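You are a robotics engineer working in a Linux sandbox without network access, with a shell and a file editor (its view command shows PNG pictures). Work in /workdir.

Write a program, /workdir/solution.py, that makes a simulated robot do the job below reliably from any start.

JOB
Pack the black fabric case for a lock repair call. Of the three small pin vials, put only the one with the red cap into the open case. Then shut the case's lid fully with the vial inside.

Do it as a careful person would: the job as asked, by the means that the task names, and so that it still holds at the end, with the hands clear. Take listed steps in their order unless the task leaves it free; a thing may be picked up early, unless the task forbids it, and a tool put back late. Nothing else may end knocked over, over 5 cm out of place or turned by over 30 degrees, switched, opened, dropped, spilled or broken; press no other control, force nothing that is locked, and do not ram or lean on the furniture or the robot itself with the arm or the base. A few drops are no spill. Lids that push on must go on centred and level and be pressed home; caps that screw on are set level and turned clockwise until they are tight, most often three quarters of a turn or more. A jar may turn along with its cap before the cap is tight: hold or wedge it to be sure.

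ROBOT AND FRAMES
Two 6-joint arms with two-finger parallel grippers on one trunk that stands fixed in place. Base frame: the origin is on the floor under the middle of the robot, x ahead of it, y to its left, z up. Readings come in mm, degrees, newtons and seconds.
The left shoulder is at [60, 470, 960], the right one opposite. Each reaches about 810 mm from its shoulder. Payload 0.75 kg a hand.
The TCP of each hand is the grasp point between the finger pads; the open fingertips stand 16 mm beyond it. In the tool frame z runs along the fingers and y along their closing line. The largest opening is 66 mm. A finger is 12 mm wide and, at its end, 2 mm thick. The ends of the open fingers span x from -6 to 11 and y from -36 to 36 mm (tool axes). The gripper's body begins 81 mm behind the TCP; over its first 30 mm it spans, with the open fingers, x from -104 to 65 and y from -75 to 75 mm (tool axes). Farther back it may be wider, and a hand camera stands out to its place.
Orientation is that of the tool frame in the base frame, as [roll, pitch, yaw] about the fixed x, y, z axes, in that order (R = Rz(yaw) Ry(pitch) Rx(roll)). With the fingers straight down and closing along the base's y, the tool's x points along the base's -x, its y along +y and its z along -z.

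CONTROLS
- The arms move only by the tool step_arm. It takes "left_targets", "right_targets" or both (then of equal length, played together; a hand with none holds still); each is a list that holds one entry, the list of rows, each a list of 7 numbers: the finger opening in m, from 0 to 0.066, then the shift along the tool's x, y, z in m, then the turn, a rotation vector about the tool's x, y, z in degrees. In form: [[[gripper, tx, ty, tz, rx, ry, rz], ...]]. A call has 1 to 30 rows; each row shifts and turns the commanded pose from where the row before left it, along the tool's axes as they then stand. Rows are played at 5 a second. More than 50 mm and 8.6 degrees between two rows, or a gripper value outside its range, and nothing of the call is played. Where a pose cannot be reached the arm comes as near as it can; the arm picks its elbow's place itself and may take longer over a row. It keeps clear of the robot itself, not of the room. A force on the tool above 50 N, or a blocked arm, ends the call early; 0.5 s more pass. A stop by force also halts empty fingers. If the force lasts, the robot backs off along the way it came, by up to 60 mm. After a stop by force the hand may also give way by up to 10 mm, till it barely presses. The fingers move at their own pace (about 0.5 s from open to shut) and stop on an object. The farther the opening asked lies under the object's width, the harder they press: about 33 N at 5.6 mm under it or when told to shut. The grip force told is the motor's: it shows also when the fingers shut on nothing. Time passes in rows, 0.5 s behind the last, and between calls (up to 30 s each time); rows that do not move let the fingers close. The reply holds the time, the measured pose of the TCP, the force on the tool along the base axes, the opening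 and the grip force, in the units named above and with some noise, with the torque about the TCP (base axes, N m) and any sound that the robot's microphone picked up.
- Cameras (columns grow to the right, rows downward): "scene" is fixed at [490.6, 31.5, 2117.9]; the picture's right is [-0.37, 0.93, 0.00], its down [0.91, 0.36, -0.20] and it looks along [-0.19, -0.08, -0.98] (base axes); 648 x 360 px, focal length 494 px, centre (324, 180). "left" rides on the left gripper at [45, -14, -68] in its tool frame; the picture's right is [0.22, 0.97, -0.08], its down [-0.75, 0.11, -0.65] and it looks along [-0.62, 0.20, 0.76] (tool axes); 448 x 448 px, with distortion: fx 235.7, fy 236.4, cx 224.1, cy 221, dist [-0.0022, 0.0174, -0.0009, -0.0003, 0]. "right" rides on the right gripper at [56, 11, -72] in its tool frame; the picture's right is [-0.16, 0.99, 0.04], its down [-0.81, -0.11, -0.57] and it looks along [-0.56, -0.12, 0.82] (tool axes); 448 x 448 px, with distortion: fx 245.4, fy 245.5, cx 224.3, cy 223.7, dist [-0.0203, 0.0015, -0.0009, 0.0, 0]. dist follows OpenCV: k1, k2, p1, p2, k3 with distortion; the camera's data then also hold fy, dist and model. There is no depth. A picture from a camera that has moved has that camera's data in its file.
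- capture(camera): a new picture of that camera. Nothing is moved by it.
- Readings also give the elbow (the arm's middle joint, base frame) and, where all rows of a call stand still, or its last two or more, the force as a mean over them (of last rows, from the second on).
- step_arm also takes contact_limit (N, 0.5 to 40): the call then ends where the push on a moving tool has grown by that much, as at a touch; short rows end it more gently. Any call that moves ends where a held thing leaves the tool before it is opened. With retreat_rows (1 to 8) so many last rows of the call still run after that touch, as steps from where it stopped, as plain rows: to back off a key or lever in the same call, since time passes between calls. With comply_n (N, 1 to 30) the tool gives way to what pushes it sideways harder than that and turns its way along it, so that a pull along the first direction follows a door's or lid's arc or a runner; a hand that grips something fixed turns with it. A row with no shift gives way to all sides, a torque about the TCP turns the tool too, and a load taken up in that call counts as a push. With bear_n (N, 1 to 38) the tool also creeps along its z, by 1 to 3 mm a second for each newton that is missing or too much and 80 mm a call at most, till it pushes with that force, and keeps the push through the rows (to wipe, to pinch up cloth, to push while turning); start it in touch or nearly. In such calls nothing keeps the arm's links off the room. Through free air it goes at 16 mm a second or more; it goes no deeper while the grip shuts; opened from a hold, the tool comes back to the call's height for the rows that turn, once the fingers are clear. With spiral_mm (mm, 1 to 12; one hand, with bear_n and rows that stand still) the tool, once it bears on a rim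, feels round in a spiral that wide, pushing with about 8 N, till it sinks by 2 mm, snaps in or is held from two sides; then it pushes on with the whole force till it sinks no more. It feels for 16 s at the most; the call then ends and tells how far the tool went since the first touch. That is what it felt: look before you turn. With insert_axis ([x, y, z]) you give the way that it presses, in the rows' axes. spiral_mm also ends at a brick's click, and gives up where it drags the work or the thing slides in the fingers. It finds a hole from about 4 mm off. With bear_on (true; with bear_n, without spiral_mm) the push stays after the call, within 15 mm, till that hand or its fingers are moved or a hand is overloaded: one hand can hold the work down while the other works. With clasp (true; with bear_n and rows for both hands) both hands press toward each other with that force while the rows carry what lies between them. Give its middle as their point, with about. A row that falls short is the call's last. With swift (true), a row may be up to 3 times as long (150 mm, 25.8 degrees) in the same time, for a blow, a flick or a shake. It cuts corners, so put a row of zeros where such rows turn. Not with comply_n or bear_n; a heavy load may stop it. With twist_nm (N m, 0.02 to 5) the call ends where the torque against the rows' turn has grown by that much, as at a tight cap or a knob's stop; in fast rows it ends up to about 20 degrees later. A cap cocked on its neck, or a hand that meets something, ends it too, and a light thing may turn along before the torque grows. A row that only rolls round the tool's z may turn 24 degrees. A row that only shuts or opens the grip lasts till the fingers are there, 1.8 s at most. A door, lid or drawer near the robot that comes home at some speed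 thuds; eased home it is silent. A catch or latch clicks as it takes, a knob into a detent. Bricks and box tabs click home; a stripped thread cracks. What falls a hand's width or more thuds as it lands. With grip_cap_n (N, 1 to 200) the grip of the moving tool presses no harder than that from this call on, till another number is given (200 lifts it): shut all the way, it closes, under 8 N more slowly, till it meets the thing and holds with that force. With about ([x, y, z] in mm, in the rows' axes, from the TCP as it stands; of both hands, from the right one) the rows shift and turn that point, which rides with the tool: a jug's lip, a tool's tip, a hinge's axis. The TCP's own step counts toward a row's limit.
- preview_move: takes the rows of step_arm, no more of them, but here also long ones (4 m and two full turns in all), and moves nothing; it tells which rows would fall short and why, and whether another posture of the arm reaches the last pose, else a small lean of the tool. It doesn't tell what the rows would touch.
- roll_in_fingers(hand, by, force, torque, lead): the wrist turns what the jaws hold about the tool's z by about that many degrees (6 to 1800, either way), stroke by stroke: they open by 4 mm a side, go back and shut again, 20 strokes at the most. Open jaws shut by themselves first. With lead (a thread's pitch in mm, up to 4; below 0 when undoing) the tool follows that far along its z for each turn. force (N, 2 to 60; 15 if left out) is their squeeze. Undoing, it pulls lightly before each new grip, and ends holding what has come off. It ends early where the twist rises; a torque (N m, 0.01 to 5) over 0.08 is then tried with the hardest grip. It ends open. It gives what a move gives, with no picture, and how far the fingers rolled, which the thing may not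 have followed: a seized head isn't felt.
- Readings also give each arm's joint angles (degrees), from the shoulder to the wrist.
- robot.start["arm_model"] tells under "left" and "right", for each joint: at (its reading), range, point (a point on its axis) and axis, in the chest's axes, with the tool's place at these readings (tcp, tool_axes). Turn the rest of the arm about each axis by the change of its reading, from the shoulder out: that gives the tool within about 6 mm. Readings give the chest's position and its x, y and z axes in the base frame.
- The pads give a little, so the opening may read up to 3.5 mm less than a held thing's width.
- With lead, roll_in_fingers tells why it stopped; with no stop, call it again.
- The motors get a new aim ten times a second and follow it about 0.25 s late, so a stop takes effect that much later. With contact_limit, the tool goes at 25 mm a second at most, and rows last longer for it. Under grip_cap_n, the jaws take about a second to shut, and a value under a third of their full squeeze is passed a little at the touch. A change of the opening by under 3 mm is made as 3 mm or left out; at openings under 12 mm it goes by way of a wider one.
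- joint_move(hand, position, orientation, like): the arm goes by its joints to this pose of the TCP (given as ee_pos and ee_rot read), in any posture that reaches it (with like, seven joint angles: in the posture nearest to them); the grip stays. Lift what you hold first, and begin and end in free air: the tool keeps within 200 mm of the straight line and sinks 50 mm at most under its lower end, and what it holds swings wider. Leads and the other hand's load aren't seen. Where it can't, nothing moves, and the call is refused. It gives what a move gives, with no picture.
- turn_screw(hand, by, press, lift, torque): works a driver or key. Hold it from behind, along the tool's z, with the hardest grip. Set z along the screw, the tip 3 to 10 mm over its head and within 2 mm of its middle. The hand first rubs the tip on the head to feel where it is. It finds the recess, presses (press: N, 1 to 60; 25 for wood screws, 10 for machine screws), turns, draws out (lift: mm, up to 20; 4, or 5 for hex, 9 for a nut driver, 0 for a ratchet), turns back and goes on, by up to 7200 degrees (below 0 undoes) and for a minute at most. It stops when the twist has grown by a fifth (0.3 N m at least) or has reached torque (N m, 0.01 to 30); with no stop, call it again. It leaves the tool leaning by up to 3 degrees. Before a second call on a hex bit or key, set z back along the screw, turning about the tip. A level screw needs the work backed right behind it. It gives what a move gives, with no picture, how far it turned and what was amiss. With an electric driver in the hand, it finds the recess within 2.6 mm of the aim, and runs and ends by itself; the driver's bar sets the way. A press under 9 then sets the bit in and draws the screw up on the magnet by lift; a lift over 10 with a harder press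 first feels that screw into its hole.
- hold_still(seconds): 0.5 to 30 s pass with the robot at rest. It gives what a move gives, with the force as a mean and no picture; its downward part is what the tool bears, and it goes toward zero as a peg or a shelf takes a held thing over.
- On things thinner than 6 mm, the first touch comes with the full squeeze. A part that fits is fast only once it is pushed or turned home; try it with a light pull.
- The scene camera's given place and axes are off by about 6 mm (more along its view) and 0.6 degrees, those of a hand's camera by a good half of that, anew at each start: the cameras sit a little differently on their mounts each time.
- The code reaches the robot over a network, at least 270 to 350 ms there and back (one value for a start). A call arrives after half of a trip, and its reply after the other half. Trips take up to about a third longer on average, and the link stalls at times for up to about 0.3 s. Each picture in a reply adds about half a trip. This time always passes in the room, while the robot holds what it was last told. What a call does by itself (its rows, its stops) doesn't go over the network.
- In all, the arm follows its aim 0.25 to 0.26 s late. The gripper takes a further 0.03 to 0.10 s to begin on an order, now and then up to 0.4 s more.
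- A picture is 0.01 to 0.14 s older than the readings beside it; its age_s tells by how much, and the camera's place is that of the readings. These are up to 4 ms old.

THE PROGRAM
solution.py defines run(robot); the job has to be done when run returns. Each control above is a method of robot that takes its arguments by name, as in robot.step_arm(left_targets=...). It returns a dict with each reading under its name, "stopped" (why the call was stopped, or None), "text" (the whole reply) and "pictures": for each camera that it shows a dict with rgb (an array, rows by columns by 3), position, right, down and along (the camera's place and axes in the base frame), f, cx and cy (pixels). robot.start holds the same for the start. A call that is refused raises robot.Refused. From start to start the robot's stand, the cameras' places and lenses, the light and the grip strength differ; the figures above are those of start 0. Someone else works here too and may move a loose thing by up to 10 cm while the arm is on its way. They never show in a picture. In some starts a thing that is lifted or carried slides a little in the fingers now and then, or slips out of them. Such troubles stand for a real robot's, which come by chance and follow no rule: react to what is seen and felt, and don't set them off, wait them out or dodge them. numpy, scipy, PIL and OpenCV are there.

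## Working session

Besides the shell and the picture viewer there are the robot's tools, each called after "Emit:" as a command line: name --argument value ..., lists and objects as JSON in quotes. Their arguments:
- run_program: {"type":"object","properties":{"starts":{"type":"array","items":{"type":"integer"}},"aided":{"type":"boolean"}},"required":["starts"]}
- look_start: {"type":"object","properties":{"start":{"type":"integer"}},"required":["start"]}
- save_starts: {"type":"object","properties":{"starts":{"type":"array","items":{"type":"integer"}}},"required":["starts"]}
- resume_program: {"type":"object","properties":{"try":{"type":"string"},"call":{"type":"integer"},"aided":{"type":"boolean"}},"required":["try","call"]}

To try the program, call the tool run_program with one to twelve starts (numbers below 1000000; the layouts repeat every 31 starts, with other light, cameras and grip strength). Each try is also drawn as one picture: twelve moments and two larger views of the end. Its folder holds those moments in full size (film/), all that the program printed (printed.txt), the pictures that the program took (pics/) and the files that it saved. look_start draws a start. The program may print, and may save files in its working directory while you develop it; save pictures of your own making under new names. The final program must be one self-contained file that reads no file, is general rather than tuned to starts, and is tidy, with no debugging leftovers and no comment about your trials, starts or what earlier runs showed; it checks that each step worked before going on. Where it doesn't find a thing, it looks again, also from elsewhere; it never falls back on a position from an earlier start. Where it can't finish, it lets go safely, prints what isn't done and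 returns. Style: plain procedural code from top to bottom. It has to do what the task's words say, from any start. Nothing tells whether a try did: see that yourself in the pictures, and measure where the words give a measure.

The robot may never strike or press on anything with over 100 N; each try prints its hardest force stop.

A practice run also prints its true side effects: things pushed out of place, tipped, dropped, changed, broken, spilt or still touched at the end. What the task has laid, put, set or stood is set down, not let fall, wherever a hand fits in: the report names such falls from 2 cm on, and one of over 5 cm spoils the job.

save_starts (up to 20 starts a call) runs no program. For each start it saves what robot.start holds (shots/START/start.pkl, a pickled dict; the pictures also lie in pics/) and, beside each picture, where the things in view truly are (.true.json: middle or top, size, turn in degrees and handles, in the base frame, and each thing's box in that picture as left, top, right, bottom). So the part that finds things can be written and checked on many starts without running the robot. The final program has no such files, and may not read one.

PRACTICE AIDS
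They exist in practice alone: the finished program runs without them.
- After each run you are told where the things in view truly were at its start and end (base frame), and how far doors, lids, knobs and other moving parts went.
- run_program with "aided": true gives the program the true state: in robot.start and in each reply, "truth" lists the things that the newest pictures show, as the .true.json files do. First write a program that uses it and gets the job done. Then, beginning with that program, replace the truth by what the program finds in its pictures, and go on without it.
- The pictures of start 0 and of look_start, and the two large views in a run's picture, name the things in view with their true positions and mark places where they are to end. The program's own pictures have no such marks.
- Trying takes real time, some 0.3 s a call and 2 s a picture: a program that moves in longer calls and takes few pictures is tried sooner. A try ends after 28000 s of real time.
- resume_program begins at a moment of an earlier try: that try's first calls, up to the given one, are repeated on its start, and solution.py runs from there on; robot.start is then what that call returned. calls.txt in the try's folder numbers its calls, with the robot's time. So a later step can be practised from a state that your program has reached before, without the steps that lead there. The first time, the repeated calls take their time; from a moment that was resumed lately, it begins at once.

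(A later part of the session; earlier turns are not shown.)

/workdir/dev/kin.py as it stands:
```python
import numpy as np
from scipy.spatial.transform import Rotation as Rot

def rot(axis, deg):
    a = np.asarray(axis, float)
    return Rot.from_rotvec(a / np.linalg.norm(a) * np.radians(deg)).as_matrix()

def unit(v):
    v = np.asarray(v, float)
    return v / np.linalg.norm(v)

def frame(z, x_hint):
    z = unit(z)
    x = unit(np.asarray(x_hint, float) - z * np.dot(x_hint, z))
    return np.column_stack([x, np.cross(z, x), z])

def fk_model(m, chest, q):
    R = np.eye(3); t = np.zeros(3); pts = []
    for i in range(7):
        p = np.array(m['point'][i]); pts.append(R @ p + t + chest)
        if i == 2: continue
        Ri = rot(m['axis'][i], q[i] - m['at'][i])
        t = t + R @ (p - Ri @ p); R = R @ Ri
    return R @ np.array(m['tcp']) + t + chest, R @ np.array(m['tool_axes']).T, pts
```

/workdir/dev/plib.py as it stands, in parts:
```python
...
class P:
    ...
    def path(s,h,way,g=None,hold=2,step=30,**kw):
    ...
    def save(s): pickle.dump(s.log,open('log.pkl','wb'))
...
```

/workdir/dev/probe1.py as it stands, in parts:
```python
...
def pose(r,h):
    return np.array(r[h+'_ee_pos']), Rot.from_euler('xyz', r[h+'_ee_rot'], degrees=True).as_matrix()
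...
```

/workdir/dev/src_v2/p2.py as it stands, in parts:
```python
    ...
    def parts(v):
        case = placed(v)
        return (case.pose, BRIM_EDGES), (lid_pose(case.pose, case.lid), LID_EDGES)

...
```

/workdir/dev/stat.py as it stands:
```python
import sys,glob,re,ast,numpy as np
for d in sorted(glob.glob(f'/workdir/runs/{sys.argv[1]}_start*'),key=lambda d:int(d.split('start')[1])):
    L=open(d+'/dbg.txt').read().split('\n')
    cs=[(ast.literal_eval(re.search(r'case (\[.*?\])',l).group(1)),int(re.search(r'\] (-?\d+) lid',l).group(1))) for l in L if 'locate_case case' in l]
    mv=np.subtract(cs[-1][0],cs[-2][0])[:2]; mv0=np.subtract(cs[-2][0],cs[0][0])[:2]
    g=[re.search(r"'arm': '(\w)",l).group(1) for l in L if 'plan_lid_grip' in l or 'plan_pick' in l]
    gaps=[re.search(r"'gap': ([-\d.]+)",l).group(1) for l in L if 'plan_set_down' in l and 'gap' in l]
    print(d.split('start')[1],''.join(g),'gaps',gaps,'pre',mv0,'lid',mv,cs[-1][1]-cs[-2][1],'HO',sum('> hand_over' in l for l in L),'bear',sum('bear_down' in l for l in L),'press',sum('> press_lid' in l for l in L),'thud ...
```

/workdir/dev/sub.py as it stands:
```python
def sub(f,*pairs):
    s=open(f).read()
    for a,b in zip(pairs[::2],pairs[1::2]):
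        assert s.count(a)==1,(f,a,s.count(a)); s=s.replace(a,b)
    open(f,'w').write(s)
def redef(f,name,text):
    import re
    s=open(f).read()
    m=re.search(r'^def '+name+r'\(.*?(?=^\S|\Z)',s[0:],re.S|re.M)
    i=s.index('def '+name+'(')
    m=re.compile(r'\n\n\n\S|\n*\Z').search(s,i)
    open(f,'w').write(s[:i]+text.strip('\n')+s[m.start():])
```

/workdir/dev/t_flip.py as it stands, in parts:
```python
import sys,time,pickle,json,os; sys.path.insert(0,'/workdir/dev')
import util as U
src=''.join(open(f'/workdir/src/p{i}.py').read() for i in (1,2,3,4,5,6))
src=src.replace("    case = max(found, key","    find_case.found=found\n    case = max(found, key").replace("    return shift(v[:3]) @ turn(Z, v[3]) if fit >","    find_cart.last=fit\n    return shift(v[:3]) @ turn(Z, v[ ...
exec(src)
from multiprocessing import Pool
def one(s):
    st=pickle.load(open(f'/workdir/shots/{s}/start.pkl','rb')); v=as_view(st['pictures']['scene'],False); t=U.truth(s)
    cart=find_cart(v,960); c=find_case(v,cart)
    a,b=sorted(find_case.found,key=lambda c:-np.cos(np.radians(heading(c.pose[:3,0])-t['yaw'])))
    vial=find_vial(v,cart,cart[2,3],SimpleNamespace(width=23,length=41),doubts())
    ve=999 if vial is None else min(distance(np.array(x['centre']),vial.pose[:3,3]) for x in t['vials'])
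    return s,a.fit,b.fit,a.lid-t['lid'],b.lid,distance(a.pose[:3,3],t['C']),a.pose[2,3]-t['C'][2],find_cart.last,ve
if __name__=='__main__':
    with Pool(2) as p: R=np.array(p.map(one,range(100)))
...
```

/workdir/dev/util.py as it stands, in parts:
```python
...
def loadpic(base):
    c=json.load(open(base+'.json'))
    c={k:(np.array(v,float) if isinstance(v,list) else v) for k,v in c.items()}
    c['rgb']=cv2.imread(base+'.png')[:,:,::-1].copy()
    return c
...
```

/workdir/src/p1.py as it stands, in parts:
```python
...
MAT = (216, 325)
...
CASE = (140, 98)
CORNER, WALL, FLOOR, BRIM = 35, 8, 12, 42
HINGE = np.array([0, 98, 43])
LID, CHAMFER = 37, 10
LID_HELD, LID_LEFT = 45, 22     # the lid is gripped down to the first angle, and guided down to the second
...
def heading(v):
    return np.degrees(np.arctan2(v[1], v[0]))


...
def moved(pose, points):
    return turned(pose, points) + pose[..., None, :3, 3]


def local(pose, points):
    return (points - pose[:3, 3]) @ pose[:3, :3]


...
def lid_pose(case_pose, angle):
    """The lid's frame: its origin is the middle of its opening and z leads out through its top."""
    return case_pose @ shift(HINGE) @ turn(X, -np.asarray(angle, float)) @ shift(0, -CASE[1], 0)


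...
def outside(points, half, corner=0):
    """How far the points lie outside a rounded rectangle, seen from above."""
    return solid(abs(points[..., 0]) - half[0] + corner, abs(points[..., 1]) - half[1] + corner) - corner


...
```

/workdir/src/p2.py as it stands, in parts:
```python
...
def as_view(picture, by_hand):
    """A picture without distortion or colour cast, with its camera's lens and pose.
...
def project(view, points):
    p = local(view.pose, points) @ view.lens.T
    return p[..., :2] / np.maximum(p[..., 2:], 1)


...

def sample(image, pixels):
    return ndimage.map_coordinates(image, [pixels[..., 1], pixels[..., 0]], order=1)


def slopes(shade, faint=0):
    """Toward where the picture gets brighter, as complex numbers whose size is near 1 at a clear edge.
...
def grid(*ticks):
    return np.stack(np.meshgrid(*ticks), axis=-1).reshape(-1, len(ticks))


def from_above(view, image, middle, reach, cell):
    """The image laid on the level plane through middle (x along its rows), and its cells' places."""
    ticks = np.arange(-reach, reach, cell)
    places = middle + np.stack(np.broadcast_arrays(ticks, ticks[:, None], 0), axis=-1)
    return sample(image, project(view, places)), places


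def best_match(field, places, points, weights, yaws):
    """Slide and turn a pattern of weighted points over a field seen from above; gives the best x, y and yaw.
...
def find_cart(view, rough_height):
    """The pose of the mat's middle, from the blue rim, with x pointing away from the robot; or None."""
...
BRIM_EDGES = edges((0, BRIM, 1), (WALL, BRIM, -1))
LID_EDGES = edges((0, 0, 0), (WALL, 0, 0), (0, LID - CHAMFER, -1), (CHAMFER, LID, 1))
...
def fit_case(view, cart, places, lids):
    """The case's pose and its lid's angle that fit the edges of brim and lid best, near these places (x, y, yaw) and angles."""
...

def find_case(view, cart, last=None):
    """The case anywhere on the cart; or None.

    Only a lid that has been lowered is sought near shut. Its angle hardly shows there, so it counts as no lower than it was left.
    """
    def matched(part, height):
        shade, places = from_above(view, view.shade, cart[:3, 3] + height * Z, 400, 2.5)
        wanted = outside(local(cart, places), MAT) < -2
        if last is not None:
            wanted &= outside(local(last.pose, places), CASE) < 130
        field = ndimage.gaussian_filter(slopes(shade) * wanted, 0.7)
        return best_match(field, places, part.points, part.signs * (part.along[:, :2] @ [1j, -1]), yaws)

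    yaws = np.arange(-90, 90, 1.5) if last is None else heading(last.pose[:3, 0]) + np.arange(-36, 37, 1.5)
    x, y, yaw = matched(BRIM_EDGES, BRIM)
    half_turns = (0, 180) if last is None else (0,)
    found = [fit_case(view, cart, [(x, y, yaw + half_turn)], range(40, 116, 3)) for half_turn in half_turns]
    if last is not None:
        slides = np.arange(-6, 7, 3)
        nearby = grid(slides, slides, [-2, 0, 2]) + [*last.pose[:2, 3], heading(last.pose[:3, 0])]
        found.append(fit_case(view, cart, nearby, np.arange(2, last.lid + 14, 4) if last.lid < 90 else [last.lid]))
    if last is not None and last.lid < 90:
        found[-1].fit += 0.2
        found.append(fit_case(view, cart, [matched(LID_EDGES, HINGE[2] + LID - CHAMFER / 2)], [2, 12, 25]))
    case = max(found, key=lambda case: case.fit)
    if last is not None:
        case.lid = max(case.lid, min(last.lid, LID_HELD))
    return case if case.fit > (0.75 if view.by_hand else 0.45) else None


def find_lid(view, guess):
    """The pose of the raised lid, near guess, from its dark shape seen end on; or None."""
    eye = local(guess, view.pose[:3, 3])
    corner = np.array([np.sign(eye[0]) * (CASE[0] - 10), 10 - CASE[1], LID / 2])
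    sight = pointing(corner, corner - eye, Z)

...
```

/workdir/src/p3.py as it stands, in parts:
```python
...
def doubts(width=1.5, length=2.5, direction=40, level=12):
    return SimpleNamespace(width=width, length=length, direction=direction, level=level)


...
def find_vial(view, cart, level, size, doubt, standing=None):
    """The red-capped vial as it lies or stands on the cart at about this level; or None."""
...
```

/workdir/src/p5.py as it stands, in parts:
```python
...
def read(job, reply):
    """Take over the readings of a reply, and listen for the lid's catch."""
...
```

```bash
cd /workdir && export OMP_NUM_THREADS=1; cp /tmp/p2.bak src/p2.py; cp /tmp/p3.bak src/p3.py; cat > dev/t_flip3.py <<'EOF'
import sys; sys.path.insert(0,'/workdir/dev')
from t_flip import *
def two(s):
    st=pickle.load(open(f'/workdir/shots/{s}/start.pkl','rb')); v=as_view(st['pictures']['scene'],False)
    cart=find_cart(v,960); c=find_case(v,cart); f=[x for x in find_case.found if x is not c][0]; out=[s,c.fit-f.fit,local(c.pose,v.pose[:3,3])[1]]
    R=[]
    for case in (c,f):
        r=[]
        for lo,hi in ((106,140),(112,170)):
            ys=np.arange(lo,hi,2.); P=grid(np.arange(-90,91,4.),ys,[BRIM])
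            prof=sample(v.shade,project(v,moved(case.pose,P))).reshape(len(ys),-1).mean(axis=1)
            r+=[-prof.mean(),abs(np.diff(prof)).mean()*10]
        P=moved(lid_pose(case.pose,case.lid),grid(np.arange(-100,101,10.),np.arange(-80,81,10.),[LID/2]))
        r.append(-np.median(sample(v.shade,project(v,P))))
        R.append(r)
    return out+list(np.subtract(*R))
if __name__=='__main__':
    with Pool(2) as p: R=np.array(p.map(two,range(100)))
    np.set_printoptions(suppress=True,linewidth=200)
    print('start fitmargin camy dark1 streak1 dark2 streak2 darklid'); print(np.percentile(R,[0,3,10,50,100],axis=0).round(2)); np.save('/tmp/flip.npy',R)
    for k in range(3,8):
        for w in (0.5,1,2): m=R[:,1]+w*R[:,k]; print(k,w,np.percentile(m,[0,3,50]).round(2),(m.mean()/m.std()).round(1),end=' | ')
        print()
EOF
python3 dev/t_flip3.py
```

```text
start fitmargin camy dark1 streak1 dark2 streak2 darklid
[[   0.      0.04 -209.67    0.03   -0.17   -0.22   -0.22    0.22]
 [   2.97    0.08 -129.76    0.24    0.      0.26   -0.01    0.24]
 [   9.9     0.1   -94.95    0.29    0.03    0.31    0.02    0.32]
 [  49.5     0.21   36.16    0.45    0.07    0.47    0.06    0.47]
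 [  99.      0.35  230.46    0.67    0.15    0.72    0.18    0.74]]
3 0.5 [0.25 0.3  0.41] 4.9 | 3 1 [0.27 0.43 0.63] 5.2 | 3 2 [0.3  0.65 1.09] 4.8 | 
4 0.5 [0.06 0.1  0.23] 2.9 | 4 1 [0.07 0.1  0.27] 3.0 | 4 2 [-0.1   0.13  0.34] 2.9 | 
5 0.5 [0.13 0.3  0.42] 4.6 | 5 1 [0.02 0.44 0.65] 4.8 | 5 2 [-0.2   0.7   1.11] 4.5 | 
6 0.5 [0.09 0.11 0.23] 3.2 | 6 1 [0.02 0.12 0.27] 3.4 | 6 2 [-0.19  0.15  0.33] 3.1 | 
7 0.5 [0.29 0.31 0.42] 4.9 | 7 1 [0.41 0.47 0.67] 5.3 | 7 2 [0.63 0.71 1.14] 5.2 | 
```

```bash
cd /workdir && export OMP_NUM_THREADS=1; python3 - <<'EOF'
import sys; sys.path.insert(0,'dev')
from sub import *
redef('src/p2.py','find_case','''
def find_case(view, cart, last=None):
    """The case anywhere on the cart; or None. The raised lid is darker than the mat, which tells the hinge's side.

    Only a lid that has been lowered is sought near shut. Its angle hardly shows there, so it counts as no lower than it was left.
    """
    def matched(part, height):
        shade, places = from_above(view, view.shade, cart[:3, 3] + height * Z, 400, 2.5)
        wanted = outside(local(cart, places), MAT) < -2
        if last is not None:
            wanted &= outside(local(last.pose, places), CASE) < 130
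        field = ndimage.gaussian_filter(slopes(shade) * wanted, 0.7)
        return best_match(field, places, part.points, part.signs * (part.along[:, :2] @ [1j, -1]), yaws)

    def lid_shade(case):
        body = grid(np.arange(-100, 101, 10), np.arange(-80, 81, 10), [LID / 2])
        return np.median(sample(view.shade, project(view, moved(lid_pose(case.pose, case.lid), body)), beyond=view.shade.max()))

    yaws = np.arange(-90, 90, 1.5) if last is None else heading(last.pose[:3, 0]) + np.arange(-36, 37, 1.5)
    tray, raised = np.array([matched(BRIM_EDGES, BRIM)]), range(40, 116, 3)
    found = [fit_case(view, cart, tray, raised)]
    if last is None:
        found.append(fit_case(view, cart, tray + [0, 0, 180], raised))
        case = max(found, key=lambda case: case.fit - lid_shade(case))
    else:
        slides = np.arange(-6, 7, 3)
        nearby = grid(slides, slides, [-2, 0, 2]) + [*last.pose[:2, 3], heading(last.pose[:3, 0])]
        found.append(fit_case(view, cart, nearby, np.arange(2, last.lid + 14, 4) if last.lid < 90 else [last.lid]))
        if last.lid < 90:
            found[-1].fit += 0.25
            found.append(fit_case(view, cart, [matched(LID_EDGES, HINGE[2] + LID - CHAMFER / 2)], [2, 12, 25]))
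        case = max(found, key=lambda case: case.fit)
        case.lid = max(case.lid, min(last.lid, LID_HELD))
    return case if case.fit > (0.75 if view.by_hand else 0.45) else None
''')
sub('src/p2.py','''def sample(image, pixels):
    return ndimage.map_coordinates(image, [pixels[..., 1], pixels[..., 0]], order=1)''','''def sample(image, pixels, beyond=0):
    return ndimage.map_coordinates(image, [pixels[..., 1], pixels[..., 0]], order=1, cval=beyond)''')
sub('dev/t_flip.py','"    case = max(found, key","    find_case.found=found\\n    case = max(found, key"','"    return case if case.fit","    find_case.found=found\\n    return case if case.fit"',
'return s,a.fit,b.fit','return s,a.fit,b.fit+(c is not a)')
EOF
python3 dev/t_flip.py | tail -3;  python3 dev/t_lowcase.py | tail -2; python3 dev/t_fit2.py | grep -o "case fit.*" | sort -r | head -14 | paste - - ; ./build.sh dev
```

```text
margin [0.04 0.08 0.15 0.21]
[  0.     0.83   0.69  -0.98  73.61   0.44 -18.72   0.33   1.57]
[ 99.     1.41   1.14   1.11 115.    23.03  17.97   0.93  25.47]
25 bad [0 1] median [1.3 1.7] fit [0.6  0.75 0.86]
36 bad [ 2 13] median [ 3.7 15.5] fit [0.32 0.36 0.45]
case fit 0.98 16mm 2deg lid 109	case fit 0.88 25mm 0deg lid 113
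case fit 0.78 23mm -0deg lid 108	case fit 0.76 20mm -0deg lid 105
case fit 0.76 11mm 1deg lid 108	case fit 0.74 20mm 1deg lid 109
case fit 0.71 129mm -180deg lid 107	case fit 0.69 8mm -1deg lid 103
case fit 0.69 25mm -179deg lid 111	case fit 0.63 15mm -177deg lid 110
case fit 0.62 9mm 0deg lid 94	case fit 0.61 24mm -180deg lid 103
case fit 0.59 6mm -2deg lid 108	case fit 0.56 356mm 178deg lid 88
```

Emit:
run_program --starts '[101,108,111,113,118,126]'

```text
start 101: the program ran to its end; ended at 226 s after 99 calls; force stops 0; side effects: none; picture: runs/031_start101/film.png
truly, at the start (base frame, mm): pin vial middle [402.0, 228.0, 972.0], turned 6.0 degrees; programmer case top [484.0, -54.0, 973.0], turned 6.0 degrees; programmer case lid middle [466.0, 101.0, 1087.0], turned to 110.0 degrees (shut 0.0, open 110.0); pin vial middle [452.0, 325.0, 972.0], turned 6.0 degrees; pin vial middle [521.0, 242.0, 972.0], turned 6.0 degrees
truly, at the end (base frame, mm): programmer case lid middle [478.0, -52.0, 1029.0], turned to -0.0 degrees (shut 0.0, open 110.0); pin vial middle [452.0, 325.0, 972.0], turned 6.0 degrees; pin vial middle [521.0, 242.0, 972.0], turned 6.0 degrees
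truly, parts that move: programmer case lid turns from 0 (shut) to 110 (open) degrees: 110 at the start, -0 to 110 on the way, -0 at the end; top tool cabinet drawer slides from 0 (shut) to 375 (open) mm: 0 at the start, 0 to 0 on the way, 0 at the end
The red-capped vial is in the case, and the lid has clicked shut.

start 108: the program ran to its end; ended at 192 s after 91 calls; force stops 0; side effects: none; picture: runs/031_start108/film.png
truly, at the start (base frame, mm): pin vial middle [425.0, 221.0, 977.0], turned 6.0 degrees; programmer case top [506.0, -42.0, 968.0], turned 6.0 degrees; programmer case lid middle [488.0, 113.0, 1083.0], turned to 110.0 degrees (shut 0.0, open 110.0); pin vial middle [475.0, 317.0, 977.0], turned 6.0 degrees; pin vial middle [545.0, 235.0, 977.0], turned 6.0 degrees
truly, at the end (base frame, mm): programmer case lid middle [494.0, -43.0, 1024.0], turned to -0.0 degrees (shut 0.0, open 110.0); pin vial middle [475.0, 317.0, 977.0], turned 6.0 degrees; pin vial middle [545.0, 235.0, 977.0], turned 6.0 degrees
truly, parts that move: programmer case lid turns from 0 (shut) to 110 (open) degrees: 110 at the start, -0 to 110 on the way, -0 at the end; top tool cabinet drawer slides from 0 (shut) to 375 (open) mm: 0 at the start, 0 to 0 on the way, 0 at the end
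The red-capped vial is in the case, and the lid has clicked shut.

start 111: the program ran to its end; ended at 141 s after 67 calls; force stops 0; side effects: none; picture: runs/031_start111/film.png
truly, at the start (base frame, mm): pin vial middle [567.0, -438.0, 969.0], turned -42.0 degrees; programmer case top [409.0, -689.0, 970.0], turned -42.0 degrees; programmer case lid middle [513.0, -573.0, 1084.0], turned to 110.0 degrees (shut 0.0, open 110.0); programmer case middle [409.0, -689.0, 979.0], turned -42.0 degrees; top tool cabinet drawer middle [455.0, -595.0, 871.0], slid to 0.0 (shut 0.0, open 375.0); pin vial middle [656.0, -518.0, 969.0], turned -42.0 degrees; pin vial middle [671.0, -411.0, 969.0], turned -42.0 degrees; second tool cabinet drawer middle [455.0, -595.0, 777.0], slid to 0.0 (shut 0.0, open 375.0)
truly, at the end (base frame, mm): programmer case lid middle [407.0, -696.0, 1026.0], turned to -0.0 degrees (shut 0.0, open 110.0); programmer case middle [408.0, -696.0, 979.0], turned -46.0 degrees; top tool cabinet drawer middle [455.0, -595.0, 871.0], slid to 0.0 (shut 0.0, open 375.0); pin vial middle [656.0, -518.0, 969.0], turned -42.0 degrees; pin vial middle [671.0, -411.0, 969.0], turned -42.0 degrees; second tool cabinet drawer middle [455.0, -595.0, 777.0], slid to 0.0 (shut 0.0, open 375.0)
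truly, parts that move: programmer case lid turns from 0 (shut) to 110 (open) degrees: 110 at the start, -0 to 110 on the way, -0 at the end; top tool cabinet drawer slides from 0 (shut) to 375 (open) mm: 0 at the start, 0 to 0 on the way, 0 at the end; second tool cabinet drawer slides from 0 (shut) to 375 (open) mm: 0 at the start, 0 to 0 on the way, 0 at the end
The red-capped vial is in the case, and the lid has clicked shut.

start 113: the program ran to its end; ended at 159 s after 71 calls; force stops 0; side effects: none; picture: runs/031_start113/film.png
truly, at the start (base frame, mm): pin vial middle [634.0, 207.0, 976.0], turned -38.0 degrees; programmer case top [493.0, -53.0, 978.0], turned -38.0 degrees; programmer case lid middle [589.0, 69.0, 1092.0], turned to 110.0 degrees (shut 0.0, open 110.0)
truly, at the end (base frame, mm): programmer case lid middle [486.0, -66.0, 1034.0], turned to -0.0 degrees (shut 0.0, open 110.0)
truly, parts that move: programmer case lid turns from 0 (shut) to 110 (open) degrees: 110 at the start, -0 to 110 on the way, -0 at the end; top tool cabinet drawer slides from 0 (shut) to 375 (open) mm: 0 at the start, 0 to 0 on the way, 0 at the end
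The red-capped vial is in the case, and the lid has clicked shut.

start 118: the program ran to its end; ended at 258 s after 119 calls; force stops 0; side effects: none; picture: runs/031_start118/film.png
truly, at the start (base frame, mm): pin vial middle [463.0, 119.0, 988.0], turned -6.0 degrees; programmer case top [486.0, -155.0, 981.0], turned -6.0 degrees; programmer case lid middle [501.0, 0.0, 1095.0], turned to 110.0 degrees (shut 0.0, open 110.0); pin vial middle [532.0, 202.0, 988.0], turned -6.0 degrees; programmer case middle [486.0, -155.0, 990.0], turned -6.0 degrees
truly, at the end (base frame, mm): programmer case lid middle [481.0, -158.0, 1037.0], turned to -0.0 degrees (shut 0.0, open 110.0); pin vial middle [532.0, 202.0, 988.0], turned -6.0 degrees; programmer case middle [481.0, -158.0, 990.0], turned -15.0 degrees
truly, parts that move: programmer case lid turns from 0 (shut) to 110 (open) degrees: 110 at the start, -0 to 110 on the way, -0 at the end; top tool cabinet drawer slides from 0 (shut) to 375 (open) mm: 0 at the start, 0 to 0 on the way, 0 at the end; second tool cabinet drawer slides from 0 (shut) to 375 (open) mm: 0 at the start, 0 to 0 on the way, 0 at the end; third tool cabinet drawer slides from 0 (shut) to 375 (open) mm: 0 at the start, 0 to 0 on the way, 0 at the end; fourth tool cabinet drawer slides from 0 (shut) to 375 (open) mm: 0 at the start, 0 to 0 on the way, 0 at the end
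Setback: the vial is no longer where it was.
The red-capped vial is in the case, and the lid has clicked shut.

start 126: the program ran to its end; ended at 202 s after 98 calls; force stops 0; side effects: none; picture: runs/031_start126/film.png
truly, at the start (base frame, mm): pin vial middle [546.0, 243.0, 966.0], turned -3.0 degrees; programmer case top [580.0, -51.0, 967.0], turned -3.0 degrees; programmer case lid middle [588.0, 92.0, 1089.0], turned to 101.6 degrees (shut 0.0, open 110.0); pin vial middle [611.0, 329.0, 966.0], turned -3.0 degrees
truly, at the end (base frame, mm): programmer case lid middle [579.0, -62.0, 1023.0], turned to -0.0 degrees (shut 0.0, open 110.0); pin vial middle [611.0, 329.0, 966.0], turned -3.0 degrees
truly, parts that move: programmer case lid turns from 0 (shut) to 110 (open) degrees: 101.6 at the start, -0 to 103.7 on the way, -0 at the end; top tool cabinet drawer slides from 0 (shut) to 375 (open) mm: 0 at the start, 0 to 0 on the way, 0 at the end
The red-capped vial is in the case, and the lid has clicked shut.
```

Emit:
run_program --starts '[109,110,112,114,115,116,117,119,120,121,122,123]'

```text
start 109: the program ran to its end; ended at 239 s after 105 calls; force stops 1, the hardest at 50 N; side effects: none; picture: runs/032_start109/film.png
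truly, at the start (base frame, mm): pin vial middle [384.0, 183.0, 972.0], turned -5.0 degrees; programmer case top [407.0, -109.0, 974.0], turned -5.0 degrees; programmer case lid middle [421.0, 46.0, 1088.0], turned to 110.0 degrees (shut 0.0, open 110.0); pin vial middle [452.0, 267.0, 972.0], turned -5.0 degrees; pin vial middle [504.0, 172.0, 972.0], turned -5.0 degrees; programmer case middle [407.0, -109.0, 983.0], turned -5.0 degrees
truly, at the end (base frame, mm): programmer case lid middle [405.0, -102.0, 1030.0], turned to -0.0 degrees (shut 0.0, open 110.0); pin vial middle [452.0, 267.0, 972.0], turned -5.0 degrees; pin vial middle [504.0, 172.0, 972.0], turned -5.0 degrees; programmer case middle [405.0, -101.0, 983.0], turned 2.0 degrees
truly, parts that move: programmer case lid turns from 0 (shut) to 110 (open) degrees: 110 at the start, -0 to 110 on the way, -0 at the end; top tool cabinet drawer slides from 0 (shut) to 375 (open) mm: 0 at the start, 0 to 0 on the way, 0 at the end
Setback: the left arm stopped in row 2 (left hand): the force on the tool passed its limit at 50 N (the readings are from after the stop); the commanded pose is now the measured one.
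The red-capped vial is in the case, and the lid has clicked shut.

start 110: the program ran to its end; ended at 186 s after 89 calls; force stops 0; side effects: none; picture: runs/032_start110/film.png
truly, at the start (base frame, mm): pin vial middle [378.0, 198.0, 974.0], turned 5.0 degrees; programmer case top [454.0, -87.0, 976.0], turned 5.0 degrees; programmer case lid middle [440.0, 68.0, 1090.0], turned to 110.0 degrees (shut 0.0, open 110.0); pin vial middle [430.0, 293.0, 974.0], turned 5.0 degrees; pin vial middle [497.0, 209.0, 974.0], turned 5.0 degrees
truly, at the end (base frame, mm): programmer case lid middle [448.0, -88.0, 1032.0], turned to -0.0 degrees (shut 0.0, open 110.0); pin vial middle [430.0, 293.0, 974.0], turned 5.0 degrees; pin vial middle [497.0, 209.0, 974.0], turned 5.0 degrees; programmer case middle [448.0, -88.0, 985.0], turned -2.0 degrees
truly, parts that move: programmer case lid turns from 0 (shut) to 110 (open) degrees: 110 at the start, -0 to 110 on the way, -0 at the end; top tool cabinet drawer slides from 0 (shut) to 375 (open) mm: 0 at the start, 0 to 0 on the way, 0 at the end; second tool cabinet drawer slides from 0 (shut) to 375 (open) mm: 0 at the start, 0 to 0 on the way, 0 at the end; third tool cabinet drawer slides from 0 (shut) to 375 (open) mm: 0 at the start, 0 to 0 on the way, 0 at the end; fourth tool cabinet drawer slides from 0 (shut) to 375 (open) mm: 0 at the start, 0 to 0 on the way, 0 at the end
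The red-capped vial is in the case, and the lid has clicked shut.

start 112: the program ran to its end; ended at 200 s after 90 calls; force stops 0; side effects: none; picture: runs/032_start112/film.png
truly, at the start (base frame, mm): pin vial middle [364.0, 293.0, 972.0], turned 5.0 degrees; programmer case top [437.0, 7.0, 974.0], turned 5.0 degrees; programmer case lid middle [425.0, 156.0, 1092.0], turned to 105.9 degrees (shut 0.0, open 110.0); pin vial middle [417.0, 388.0, 972.0], turned 5.0 degrees; pin vial middle [484.0, 303.0, 972.0], turned 5.0 degrees
truly, at the end (base frame, mm): programmer case lid middle [435.0, 6.0, 1030.0], turned to -0.0 degrees (shut 0.0, open 110.0); pin vial middle [417.0, 388.0, 972.0], turned 5.0 degrees; pin vial middle [484.0, 303.0, 972.0], turned 5.0 degrees
truly, parts that move: programmer case lid turns from 0 (shut) to 110 (open) degrees: 105.9 at the start, -0 to 107.6 on the way, -0 at the end; top tool cabinet drawer slides from 0 (shut) to 375 (open) mm: 0 at the start, 0 to 0 on the way, 0 at the end
The red-capped vial is in the case, and the lid has clicked shut.

start 114: the program ran to its end; ended at 212 s after 99 calls; force stops 0; side effects: none; picture: runs/032_start114/film.png
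truly, at the start (base frame, mm): pin vial middle [406.0, 228.0, 968.0], turned 3.0 degrees; programmer case top [473.0, -59.0, 969.0], turned 3.0 degrees; programmer case lid middle [464.0, 96.0, 1083.0], turned to 110.0 degrees (shut 0.0, open 110.0); pin vial middle [461.0, 321.0, 968.0], turned 3.0 degrees; pin vial middle [526.0, 235.0, 968.0], turned 3.0 degrees
truly, at the end (base frame, mm): programmer case lid middle [464.0, -64.0, 1025.0], turned to -0.0 degrees (shut 0.0, open 110.0); pin vial middle [461.0, 321.0, 968.0], turned 3.0 degrees; pin vial middle [526.0, 235.0, 968.0], turned 3.0 degrees
truly, parts that move: programmer case lid turns from 0 (shut) to 110 (open) degrees: 110 at the start, -0 to 110 on the way, -0 at the end; top tool cabinet drawer slides from 0 (shut) to 375 (open) mm: 0 at the start, 0 to 0 on the way, 0 at the end
The red-capped vial is in the case, and the lid has clicked shut.

start 115: the program ran to its end; ended at 252 s after 113 calls; force stops 0; side effects: none; picture: runs/032_start115/film.png
truly, at the start (base frame, mm): pin vial middle [407.0, 226.0, 981.0], turned -3.0 degrees; programmer case top [441.0, -68.0, 981.0], turned -3.0 degrees; programmer case lid middle [450.0, 87.0, 1095.0], turned to 110.0 degrees (shut 0.0, open 110.0); pin vial middle [472.0, 313.0, 981.0], turned -3.0 degrees; pin vial middle [527.0, 219.0, 981.0], turned -3.0 degrees
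truly, at the end (base frame, mm): programmer case lid middle [442.0, -70.0, 1037.0], turned to -0.0 degrees (shut 0.0, open 110.0); pin vial middle [472.0, 313.0, 981.0], turned -3.0 degrees; pin vial middle [527.0, 219.0, 981.0], turned -3.0 degrees; programmer case middle [442.0, -69.0, 990.0], turned -3.0 degrees
truly, parts that move: programmer case lid turns from 0 (shut) to 110 (open) degrees: 110 at the start, -0 to 110 on the way, -0 at the end; top tool cabinet drawer slides from 0 (shut) to 375 (open) mm: 0 at the start, 0 to 0 on the way, 0 at the end
Setback: the vial slipped out of the fingers.
The red-capped vial is in the case, and the lid has clicked shut.

start 116: the program ran to its end; ended at 210 s after 101 calls; force stops 0; side effects: none; picture: runs/032_start116/film.png
truly, at the start (base frame, mm): pin vial middle [404.0, 185.0, 973.0], turned -6.0 degrees; programmer case top [421.0, -108.0, 975.0], turned -6.0 degrees; programmer case lid middle [439.0, 46.0, 1089.0], turned to 110.0 degrees (shut 0.0, open 110.0); pin vial middle [473.0, 267.0, 973.0], turned -6.0 degrees; pin vial middle [523.0, 171.0, 973.0], turned -6.0 degrees; programmer case middle [421.0, -108.0, 984.0], turned -6.0 degrees
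truly, at the end (base frame, mm): programmer case lid middle [423.0, -114.0, 1031.0], turned to -0.0 degrees (shut 0.0, open 110.0); pin vial middle [473.0, 267.0, 973.0], turned -6.0 degrees; pin vial middle [523.0, 171.0, 973.0], turned -6.0 degrees; programmer case middle [423.0, -113.0, 984.0], turned -9.0 degrees
truly, parts that move: programmer case lid turns from 0 (shut) to 110 (open) degrees: 110 at the start, -0 to 110 on the way, -0 at the end; top tool cabinet drawer slides from 0 (shut) to 375 (open) mm: 0 at the start, 0 to 0 on the way, 0 at the end
The red-capped vial is in the case, and the lid has clicked shut.

start 117: the program ran to its end; ended at 302 s after 134 calls; force stops 0; side effects: none; picture: runs/032_start117/film.png
truly, at the start (base frame, mm): pin vial middle [388.0, 274.0, 965.0], turned 2.0 degrees; programmer case top [446.0, -15.0, 966.0], turned 2.0 degrees; programmer case lid middle [442.0, 141.0, 1080.0], turned to 110.0 degrees (shut 0.0, open 110.0); pin vial middle [445.0, 365.0, 965.0], turned 2.0 degrees; pin vial middle [508.0, 277.0, 965.0], turned 2.0 degrees
truly, at the end (base frame, mm): programmer case lid middle [448.0, -24.0, 1022.0], turned to -0.0 degrees (shut 0.0, open 110.0); pin vial middle [445.0, 365.0, 965.0], turned 2.0 degrees; pin vial middle [508.0, 277.0, 965.0], turned 2.0 degrees
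truly, parts that move: programmer case lid turns from 0 (shut) to 110 (open) degrees: 110 at the start, -0 to 110 on the way, -0 at the end; top tool cabinet drawer slides from 0 (shut) to 375 (open) mm: 0 at the start, 0 to 0 on the way, 0 at the end
Setback: the vial slipped out of the fingers.
Setback: the vial slipped out of the fingers.
The red-capped vial is in the case, and the lid has clicked shut.

start 119: the program ran to its end; ended at 182 s after 84 calls; force stops 0; side effects: none; picture: runs/032_start119/film.png
truly, at the start (base frame, mm): pin vial middle [352.0, 287.0, 963.0], turned 5.0 degrees; programmer case top [428.0, 3.0, 964.0], turned 5.0 degrees; programmer case lid middle [414.0, 158.0, 1079.0], turned to 110.0 degrees (shut 0.0, open 110.0); pin vial middle [403.0, 382.0, 963.0], turned 5.0 degrees; pin vial middle [471.0, 297.0, 963.0], turned 5.0 degrees
truly, at the end (base frame, mm): programmer case lid middle [421.0, -2.0, 1020.0], turned to -0.0 degrees (shut 0.0, open 110.0); pin vial middle [403.0, 382.0, 963.0], turned 5.0 degrees; pin vial middle [471.0, 297.0, 963.0], turned 5.0 degrees
truly, parts that move: programmer case lid turns from 0 (shut) to 110 (open) degrees: 110 at the start, -0 to 110 on the way, -0 at the end; top tool cabinet drawer slides from 0 (shut) to 375 (open) mm: 0 at the start, 0 to 0 on the way, 0 at the end; second tool cabinet drawer slides from 0 (shut) to 375 (open) mm: 0 at the start, 0 to 0 on the way, 0 at the end; third tool cabinet drawer slides from 0 (shut) to 375 (open) mm: 0 at the start, 0 to 0 on the way, 0 at the end; fourth tool cabinet drawer slides from 0 (shut) to 375 (open) mm: 0 at the start, 0 to 0 on the way, 0 at the end
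The red-capped vial is in the case, and the lid has clicked shut.

start 120: the program ran to its end; ended at 194 s after 91 calls; force stops 0; side effects: none; picture: runs/032_start120/film.png
truly, at the start (base frame, mm): pin vial middle [405.0, 189.0, 971.0], turned -7.0 degrees; programmer case top [420.0, -107.0, 973.0], turned -7.0 degrees; programmer case lid middle [437.0, 40.0, 1091.0], turned to 105.4 degrees (shut 0.0, open 110.0); pin vial middle [475.0, 271.0, 971.0], turned -7.0 degrees; pin vial middle [524.0, 175.0, 971.0], turned -7.0 degrees; programmer case middle [420.0, -107.0, 982.0], turned -7.0 degrees
truly, at the end (base frame, mm): programmer case lid middle [413.0, -105.0, 1029.0], turned to -0.0 degrees (shut 0.0, open 110.0); pin vial middle [475.0, 271.0, 971.0], turned -7.0 degrees; pin vial middle [524.0, 175.0, 971.0], turned -7.0 degrees; programmer case middle [413.0, -104.0, 982.0], turned -6.0 degrees
truly, parts that move: programmer case lid turns from 0 (shut) to 110 (open) degrees: 105.4 at the start, -0 to 108.5 on the way, -0 at the end; top tool cabinet drawer slides from 0 (shut) to 375 (open) mm: 0 at the start, 0 to 0 on the way, 0 at the end
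The red-capped vial is in the case, and the lid has clicked shut.

start 121: the program ran to its end; ended at 193 s after 91 calls; force stops 0; side effects: none; picture: runs/032_start121/film.png
truly, at the start (base frame, mm): pin vial middle [384.0, 260.0, 973.0], turned 1.0 degrees; programmer case top [441.0, -30.0, 975.0], turned 1.0 degrees; programmer case lid middle [437.0, 126.0, 1089.0], turned to 110.0 degrees (shut 0.0, open 110.0); pin vial middle [442.0, 351.0, 973.0], turned 1.0 degrees; pin vial middle [504.0, 263.0, 973.0], turned 1.0 degrees
truly, at the end (base frame, mm): programmer case lid middle [436.0, -34.0, 1031.0], turned to -0.0 degrees (shut 0.0, open 110.0); pin vial middle [442.0, 351.0, 973.0], turned 1.0 degrees; pin vial middle [504.0, 263.0, 973.0], turned 1.0 degrees
truly, parts that move: programmer case lid turns from 0 (shut) to 110 (open) degrees: 110 at the start, -0 to 110 on the way, -0 at the end; top tool cabinet drawer slides from 0 (shut) to 375 (open) mm: 0 at the start, 0 to 0 on the way, 0 at the end
The red-capped vial is in the case, and the lid has clicked shut.

start 122: the program ran to its end; ended at 196 s after 93 calls; force stops 0; side effects: none; picture: runs/032_start122/film.png
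truly, at the start (base frame, mm): pin vial middle [472.0, 134.0, 963.0], turned -6.0 degrees; programmer case top [491.0, -160.0, 963.0], turned -6.0 degrees; programmer case lid middle [508.0, -5.0, 1077.0], turned to 110.0 degrees (shut 0.0, open 110.0); pin vial middle [541.0, 217.0, 963.0], turned -6.0 degrees; programmer case middle [491.0, -160.0, 972.0], turned -6.0 degrees
truly, at the end (base frame, mm): pin vial middle [420.0, -182.0, 975.0], turned 72.0 degrees; programmer case lid middle [489.0, -167.0, 1019.0], turned to -0.0 degrees (shut 0.0, open 110.0); pin vial middle [541.0, 217.0, 963.0], turned -6.0 degrees; programmer case middle [489.0, -166.0, 972.0], turned -8.0 degrees
truly, parts that move: programmer case lid turns from 0 (shut) to 110 (open) degrees: 110 at the start, -0 to 110 on the way, -0 at the end; top tool cabinet drawer slides from 0 (shut) to 375 (open) mm: 0 at the start, 0 to 0 on the way, 0 at the end
The red-capped vial is in the case, and the lid has clicked shut.

start 123: the program ran to its end; ended at 195 s after 91 calls; force stops 0; side effects: none; picture: runs/032_start123/film.png
truly, at the start (base frame, mm): pin vial middle [346.0, 287.0, 971.0], turned 5.0 degrees; programmer case top [423.0, 1.0, 973.0], turned 5.0 degrees; programmer case lid middle [409.0, 156.0, 1087.0], turned to 110.0 degrees (shut 0.0, open 110.0); pin vial middle [398.0, 382.0, 971.0], turned 5.0 degrees; pin vial middle [466.0, 298.0, 971.0], turned 5.0 degrees
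truly, at the end (base frame, mm): programmer case lid middle [412.0, -5.0, 1029.0], turned to -0.0 degrees (shut 0.0, open 110.0); pin vial middle [398.0, 382.0, 971.0], turned 5.0 degrees; pin vial middle [466.0, 298.0, 971.0], turned 5.0 degrees
truly, parts that move: programmer case lid turns from 0 (shut) to 110 (open) degrees: 110 at the start, -0 to 110 on the way, -0 at the end; top tool cabinet drawer slides from 0 (shut) to 375 (open) mm: 0 at the start, 0 to 0 on the way, 0 at the end
The red-capped vial is in the case, and the lid has clicked shut.
```

```bash
cd /workdir && python3 dev/stat.py 031; python3 dev/stat.py 032
```

```text
101 ll gaps ['10.4', '44.6'] pre [-5 -3] lid [1 7] 0 HO 1 bear 3 press 1 thud 0 []
108 ll gaps ['40.2'] pre [-5 -1] lid [-7  0] 0 HO 1 bear 2 press 0 thud 0 []
111 rr gaps ['49.5'] pre [-1  0] lid [-2 -9] -4 HO 0 bear 2 press 0 thud 0 []
113 ll gaps ['26.3'] pre [0 0] lid [-10  -9] -5 HO 0 bear 2 press 0 thud 0 []
118 lll gaps ['49.2'] pre [4 3] lid [-7 -6] -9 HO 1 bear 2 press 0 thud 0 [' the vial is no longer where it was']
126 ll gaps ['9.0', '19.4'] pre [0 0] lid [ -2 -10] -8 HO 1 bear 3 press 0 thud 0 []
109 lll gaps ['9.8', '45.5'] pre [4 0] lid [-4  9] 7 HO 1 bear 2 press 0 thud 0 [' the left arm stopped in row 2 (left han']
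110 ll gaps ['5.3', '45.0'] pre [2 5] lid [-6 -6] -7 HO 1 bear 2 press 0 thud 0 []
112 ll gaps ['22.7', '40.0'] pre [-2 -2] lid [-4  0] 0 HO 1 bear 2 press 0 thud 0 []
114 ll gaps ['10.4', '45.1'] pre [-2 -4] lid [-6  0] -1 HO 1 bear 2 press 0 thud 0 []
115 lll gaps ['11.3', '49.5'] pre [-1  0] lid [-1  0] 0 HO 1 bear 3 press 0 thud 0 [' the vial slipped out of the fingers']
116 ll gaps ['9.7', '46.3'] pre [0 1] lid [ 0 -6] -2 HO 1 bear 3 press 0 thud 0 []
117 llll gaps ['19.6', '39.2'] pre [0 0] lid [ 0 -9] -3 HO 1 bear 4 press 0 thud 0 [' the vial slipped out of the fingers', ' the vial slipped out of the fingers']
119 ll gaps ['24.8', '39.8'] pre [-2 -6] lid [-4  2] -2 HO 1 bear 2 press 0 thud 0 []
120 ll gaps ['8.5', '46.8'] pre [0 0] lid [-7  3] 1 HO 1 bear 2 press 0 thud 0 []
121 ll gaps ['19.1', '39.5'] pre [-2 -5] lid [-2  0] 0 HO 1 bear 2 press 0 thud 0 []
122 lr gaps ['49.8'] pre [0 0] lid [-1 -7] -2 HO 1 bear 2 press 0 thud 0 []
123 ll gaps ['23.8', '39.7'] pre [-2 -7] lid [-8  0] 0 HO 1 bear 2 press 0 thud 0 []
```

```bash
cd /workdir && f() { sed 's/  */ /g; s/, /,/g' | cut -c1-${1:-135}; }; grep -B9 -A4 SETBACK runs/032_start109/dbg.txt | f; for s in 115 117; do echo == $s; grep -B4 SETBACK runs/032_start$s/dbg.txt | f; grep "close_on\|locate_vials" runs/032_start$s/dbg.txt | f 70; done
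```

```text
 10 13.6 > park right
 11 18.2 move l [301.9,469.0,1157.0] lag [2,0,0] w 66.0 F[6,0,6] 
 13 26.8 move l [407.0,221.0,1057.6] lag [-2,3,-1] w 66.0 F[-13,11,-6] 
 14 26.8 sight_vial [383,175,930] in tool [20.5,-49.5,127.2] axis [0.06,0.99,-0.13] size 15.9 37.4 misfit 54.7 [] cam [-4.4,3.1,0.2] 
 15 30.8 move l [392.3,174.8,981.9] lag [3,3,7] w 64.3 F[5,-1,20] 
 16 32.3 move l [391.9,175.3,981.6] lag [7,4,15] w 64.6 F[10,-2,23] 
 17 33.9 move l [391.2,175.6,981.0] lag [11,5,22] w 64.3 F[14,-2,28] 
 18 35.4 move l [390.9,175.9,981.1] lag [15,7,29] w 65.0 F[-7,14,21] 
 19 36.9 move l [391.1,175.2,980.9] lag [18,8,36] w 63.6 F[13,0,42] 
 20 38.1 SETBACK the left arm stopped in row 2 (left hand): the force on the tool passed its limit at 50 N (the readings are from after
 20 38.1 > draw_back left
 21 39.6 move l [390.4,177.2,981.8] lag [0,0,0] w 66.0 F[-10,10,-5] stops so far: 1,the hardest at 50 N | stopped in row 2 (left hand):
 22 42.1 move l [389.7,178.2,1029.1] lag [2,0,-12] w 66.0 F[0,1,-9] stops so far: 1,the hardest at 50 N
 22 42.1 > park left
== 115
 21 42.3 bear_down l 3N [408.3,226.5,985.8] tilt 1 low 963 w 65.6 F[8,-5,9] 
 22 42.3 sight_vial [406,228,980] in tool [2.0,1.0,5.9] axis [0.08,1.0,-0.05] size 23.1 42.3 misfit 5.2 [] cam [2.3,3.2,-3.6] 
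 23 44.6 move l [408.3,226.0,985.7] lag [3,0,0] w 43.1 F[7,-4,7] 
 23 44.6 close_on_vial left w 43.1 scale 1.02 lean 0
 24 47.5 SETBACK the vial slipped out of the fingers
 10 13.5 locate_vials vial [412,214,985] [0.07,1.0,0.03] others [[478,
 23 44.6 close_on_vial left w 43.1 scale 1.02 lean 0
 30 58.0 locate_vials vial [414,219,985] [0.14,0.99,0.04] others [[478
 46 94.5 close_on_vial left w 43.0 scale 1.01 lean 0
 65 136.5 close_on_vial right w 22.7 scale 1.05 lean 0
 86 188.3 locate_vials vial [373,-71,984] [-0.97,0.26,0.01] others [[4
== 117
 21 43.5 bear_down l 3N [395.8,276.5,970.8] tilt 0 low 938 w 66.0 F[6,-2,14] 
 22 43.5 sight_vial [388,274,963] in tool [7.6,-2.5,7.4] axis [0.02,1.0,-0.08] size 21.9 38.2 misfit 6.8 [] cam [0.4,1.5,2.2] 
 23 45.9 move l [396.3,281.4,970.2] lag [3,6,-1] w 38.8 F[2,3,11] 
 23 45.9 close_on_vial left w 38.8 scale 1.02 lean 0
 24 48.5 SETBACK the vial slipped out of the fingers
--
 42 92.3 bear_down l 3N [403.3,284.2,971.2] tilt 10 low 942 w 66.0 F[12,-5,12] 
 43 92.3 sight_vial [407,283,963] in tool [5.0,1.7,7.8] axis [0.04,-1.0,-0.07] size 21.8 37.7 misfit 3.7 [] cam [0.4,1.5,2.2] 
 44 94.7 move l [403.3,285.9,970.6] lag [3,2,-1] w 38.8 F[0,3,5] 
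 44 94.7 close_on_vial left w 38.8 scale 1.03 lean 0
 45 97.4 SETBACK the vial slipped out of the fingers
 10 13.7 locate_vials vial [401,272,967] [-0.01,1.0,0.02] others [[459
 23 45.9 close_on_vial left w 38.8 scale 1.02 lean 0
 31 61.8 locate_vials vial [417,282,965] [-0.2,0.98,0.01] others [[459
 44 94.7 close_on_vial left w 38.8 scale 1.03 lean 0
 52 111.0 locate_vials vial [391,281,965] [-0.05,1.0,0.0] others [[459
 64 142.1 close_on_vial left w 38.8 scale 1.02 lean 0
 83 183.1 close_on_vial right w 20.8 scale 1.03 lean 0
104 233.4 locate_vials vial [391,-29,964] [0.96,-0.27,-0.0] others [[4
```

```bash
cd /workdir && cat runs/0{18,20,22,25,31,32}_start*/dbg.txt | grep " sight_vial" | grep -o "size.*misfit [0-9.]*" | sort -k5 -n | tail -8 | paste - - - -; cat > dev/t_one.py <<'EOF'
import sys,glob; sys.path.insert(0,'/workdir/dev')
import util as U
exec(''.join(open(f'/workdir/src/p{i}.py').read() for i in (1,2,3,4,5,6)))
d='runs/'+sys.argv[1]+'/pics/'
v0=as_view(U.loadpic(d+'000_scene'),False); cart=find_cart(v0,960)
f=[f for f in sorted(glob.glob(d+'*_[lr]*.png')) if int(f.split('/')[-1][:3])>8][int(sys.argv[2])]
v=as_view(U.loadpic(f[:-4]),True)
_f=fit_vial; T=[]
def fit_vial(view,guess,parts,*a):
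    r=_f(view,guess,parts,*a); print(r.pose[:3,3].round(),round(r.width,1),round(r.length,1),round(r.misfit,1),{k:len(x) for k,x in parts.items()})
    u,w=parts['cap'].mean(axis=0).astype(int); im=np.clip(view.rgb*1.5,0,255).astype(np.uint8)
    crop=lambda im:cv2.resize(np.pad(im,((60,60),(60,60),(0,0)))[w:w+120,u:u+120],None,fx=2.5,fy=2.5)
    if not T: T.append(crop(im))
    im[parts['whole'][:,1],parts['whole'][:,0]]=(0,200,0); im[parts['cap'][:,1],parts['cap'][:,0]]=(255,0,255); T.append(crop(im)); return r
find_vial(v,cart,cart[2,3],SimpleNamespace(width=23,length=41),doubts(),False); print(cart[2,3])
cv2.imwrite('/tmp/a.png',np.hstack([cv2.resize(np.clip(v.rgb*1.5,0,255).astype(np.uint8),(300,300))]+T)[:,:,::-1])
EOF
python3 dev/t_one.py 032_start109 0
```

```text
size 20.6 40.5 misfit 8.5	size 23.0 40.6 misfit 8.6	size 21.5 41.2 misfit 8.7	size 21.6 41.2 misfit 9.5
size 20.4 37.4 misfit 10.2	size 20.4 38.4 misfit 11.5	size 19.3 36.1 misfit 14.7	size 15.9 37.4 misfit 54.7
[378. 172. 930.] 15.9 37.4 54.6 {'cap': 651, 'whole': 1901}
973.152571105187
```

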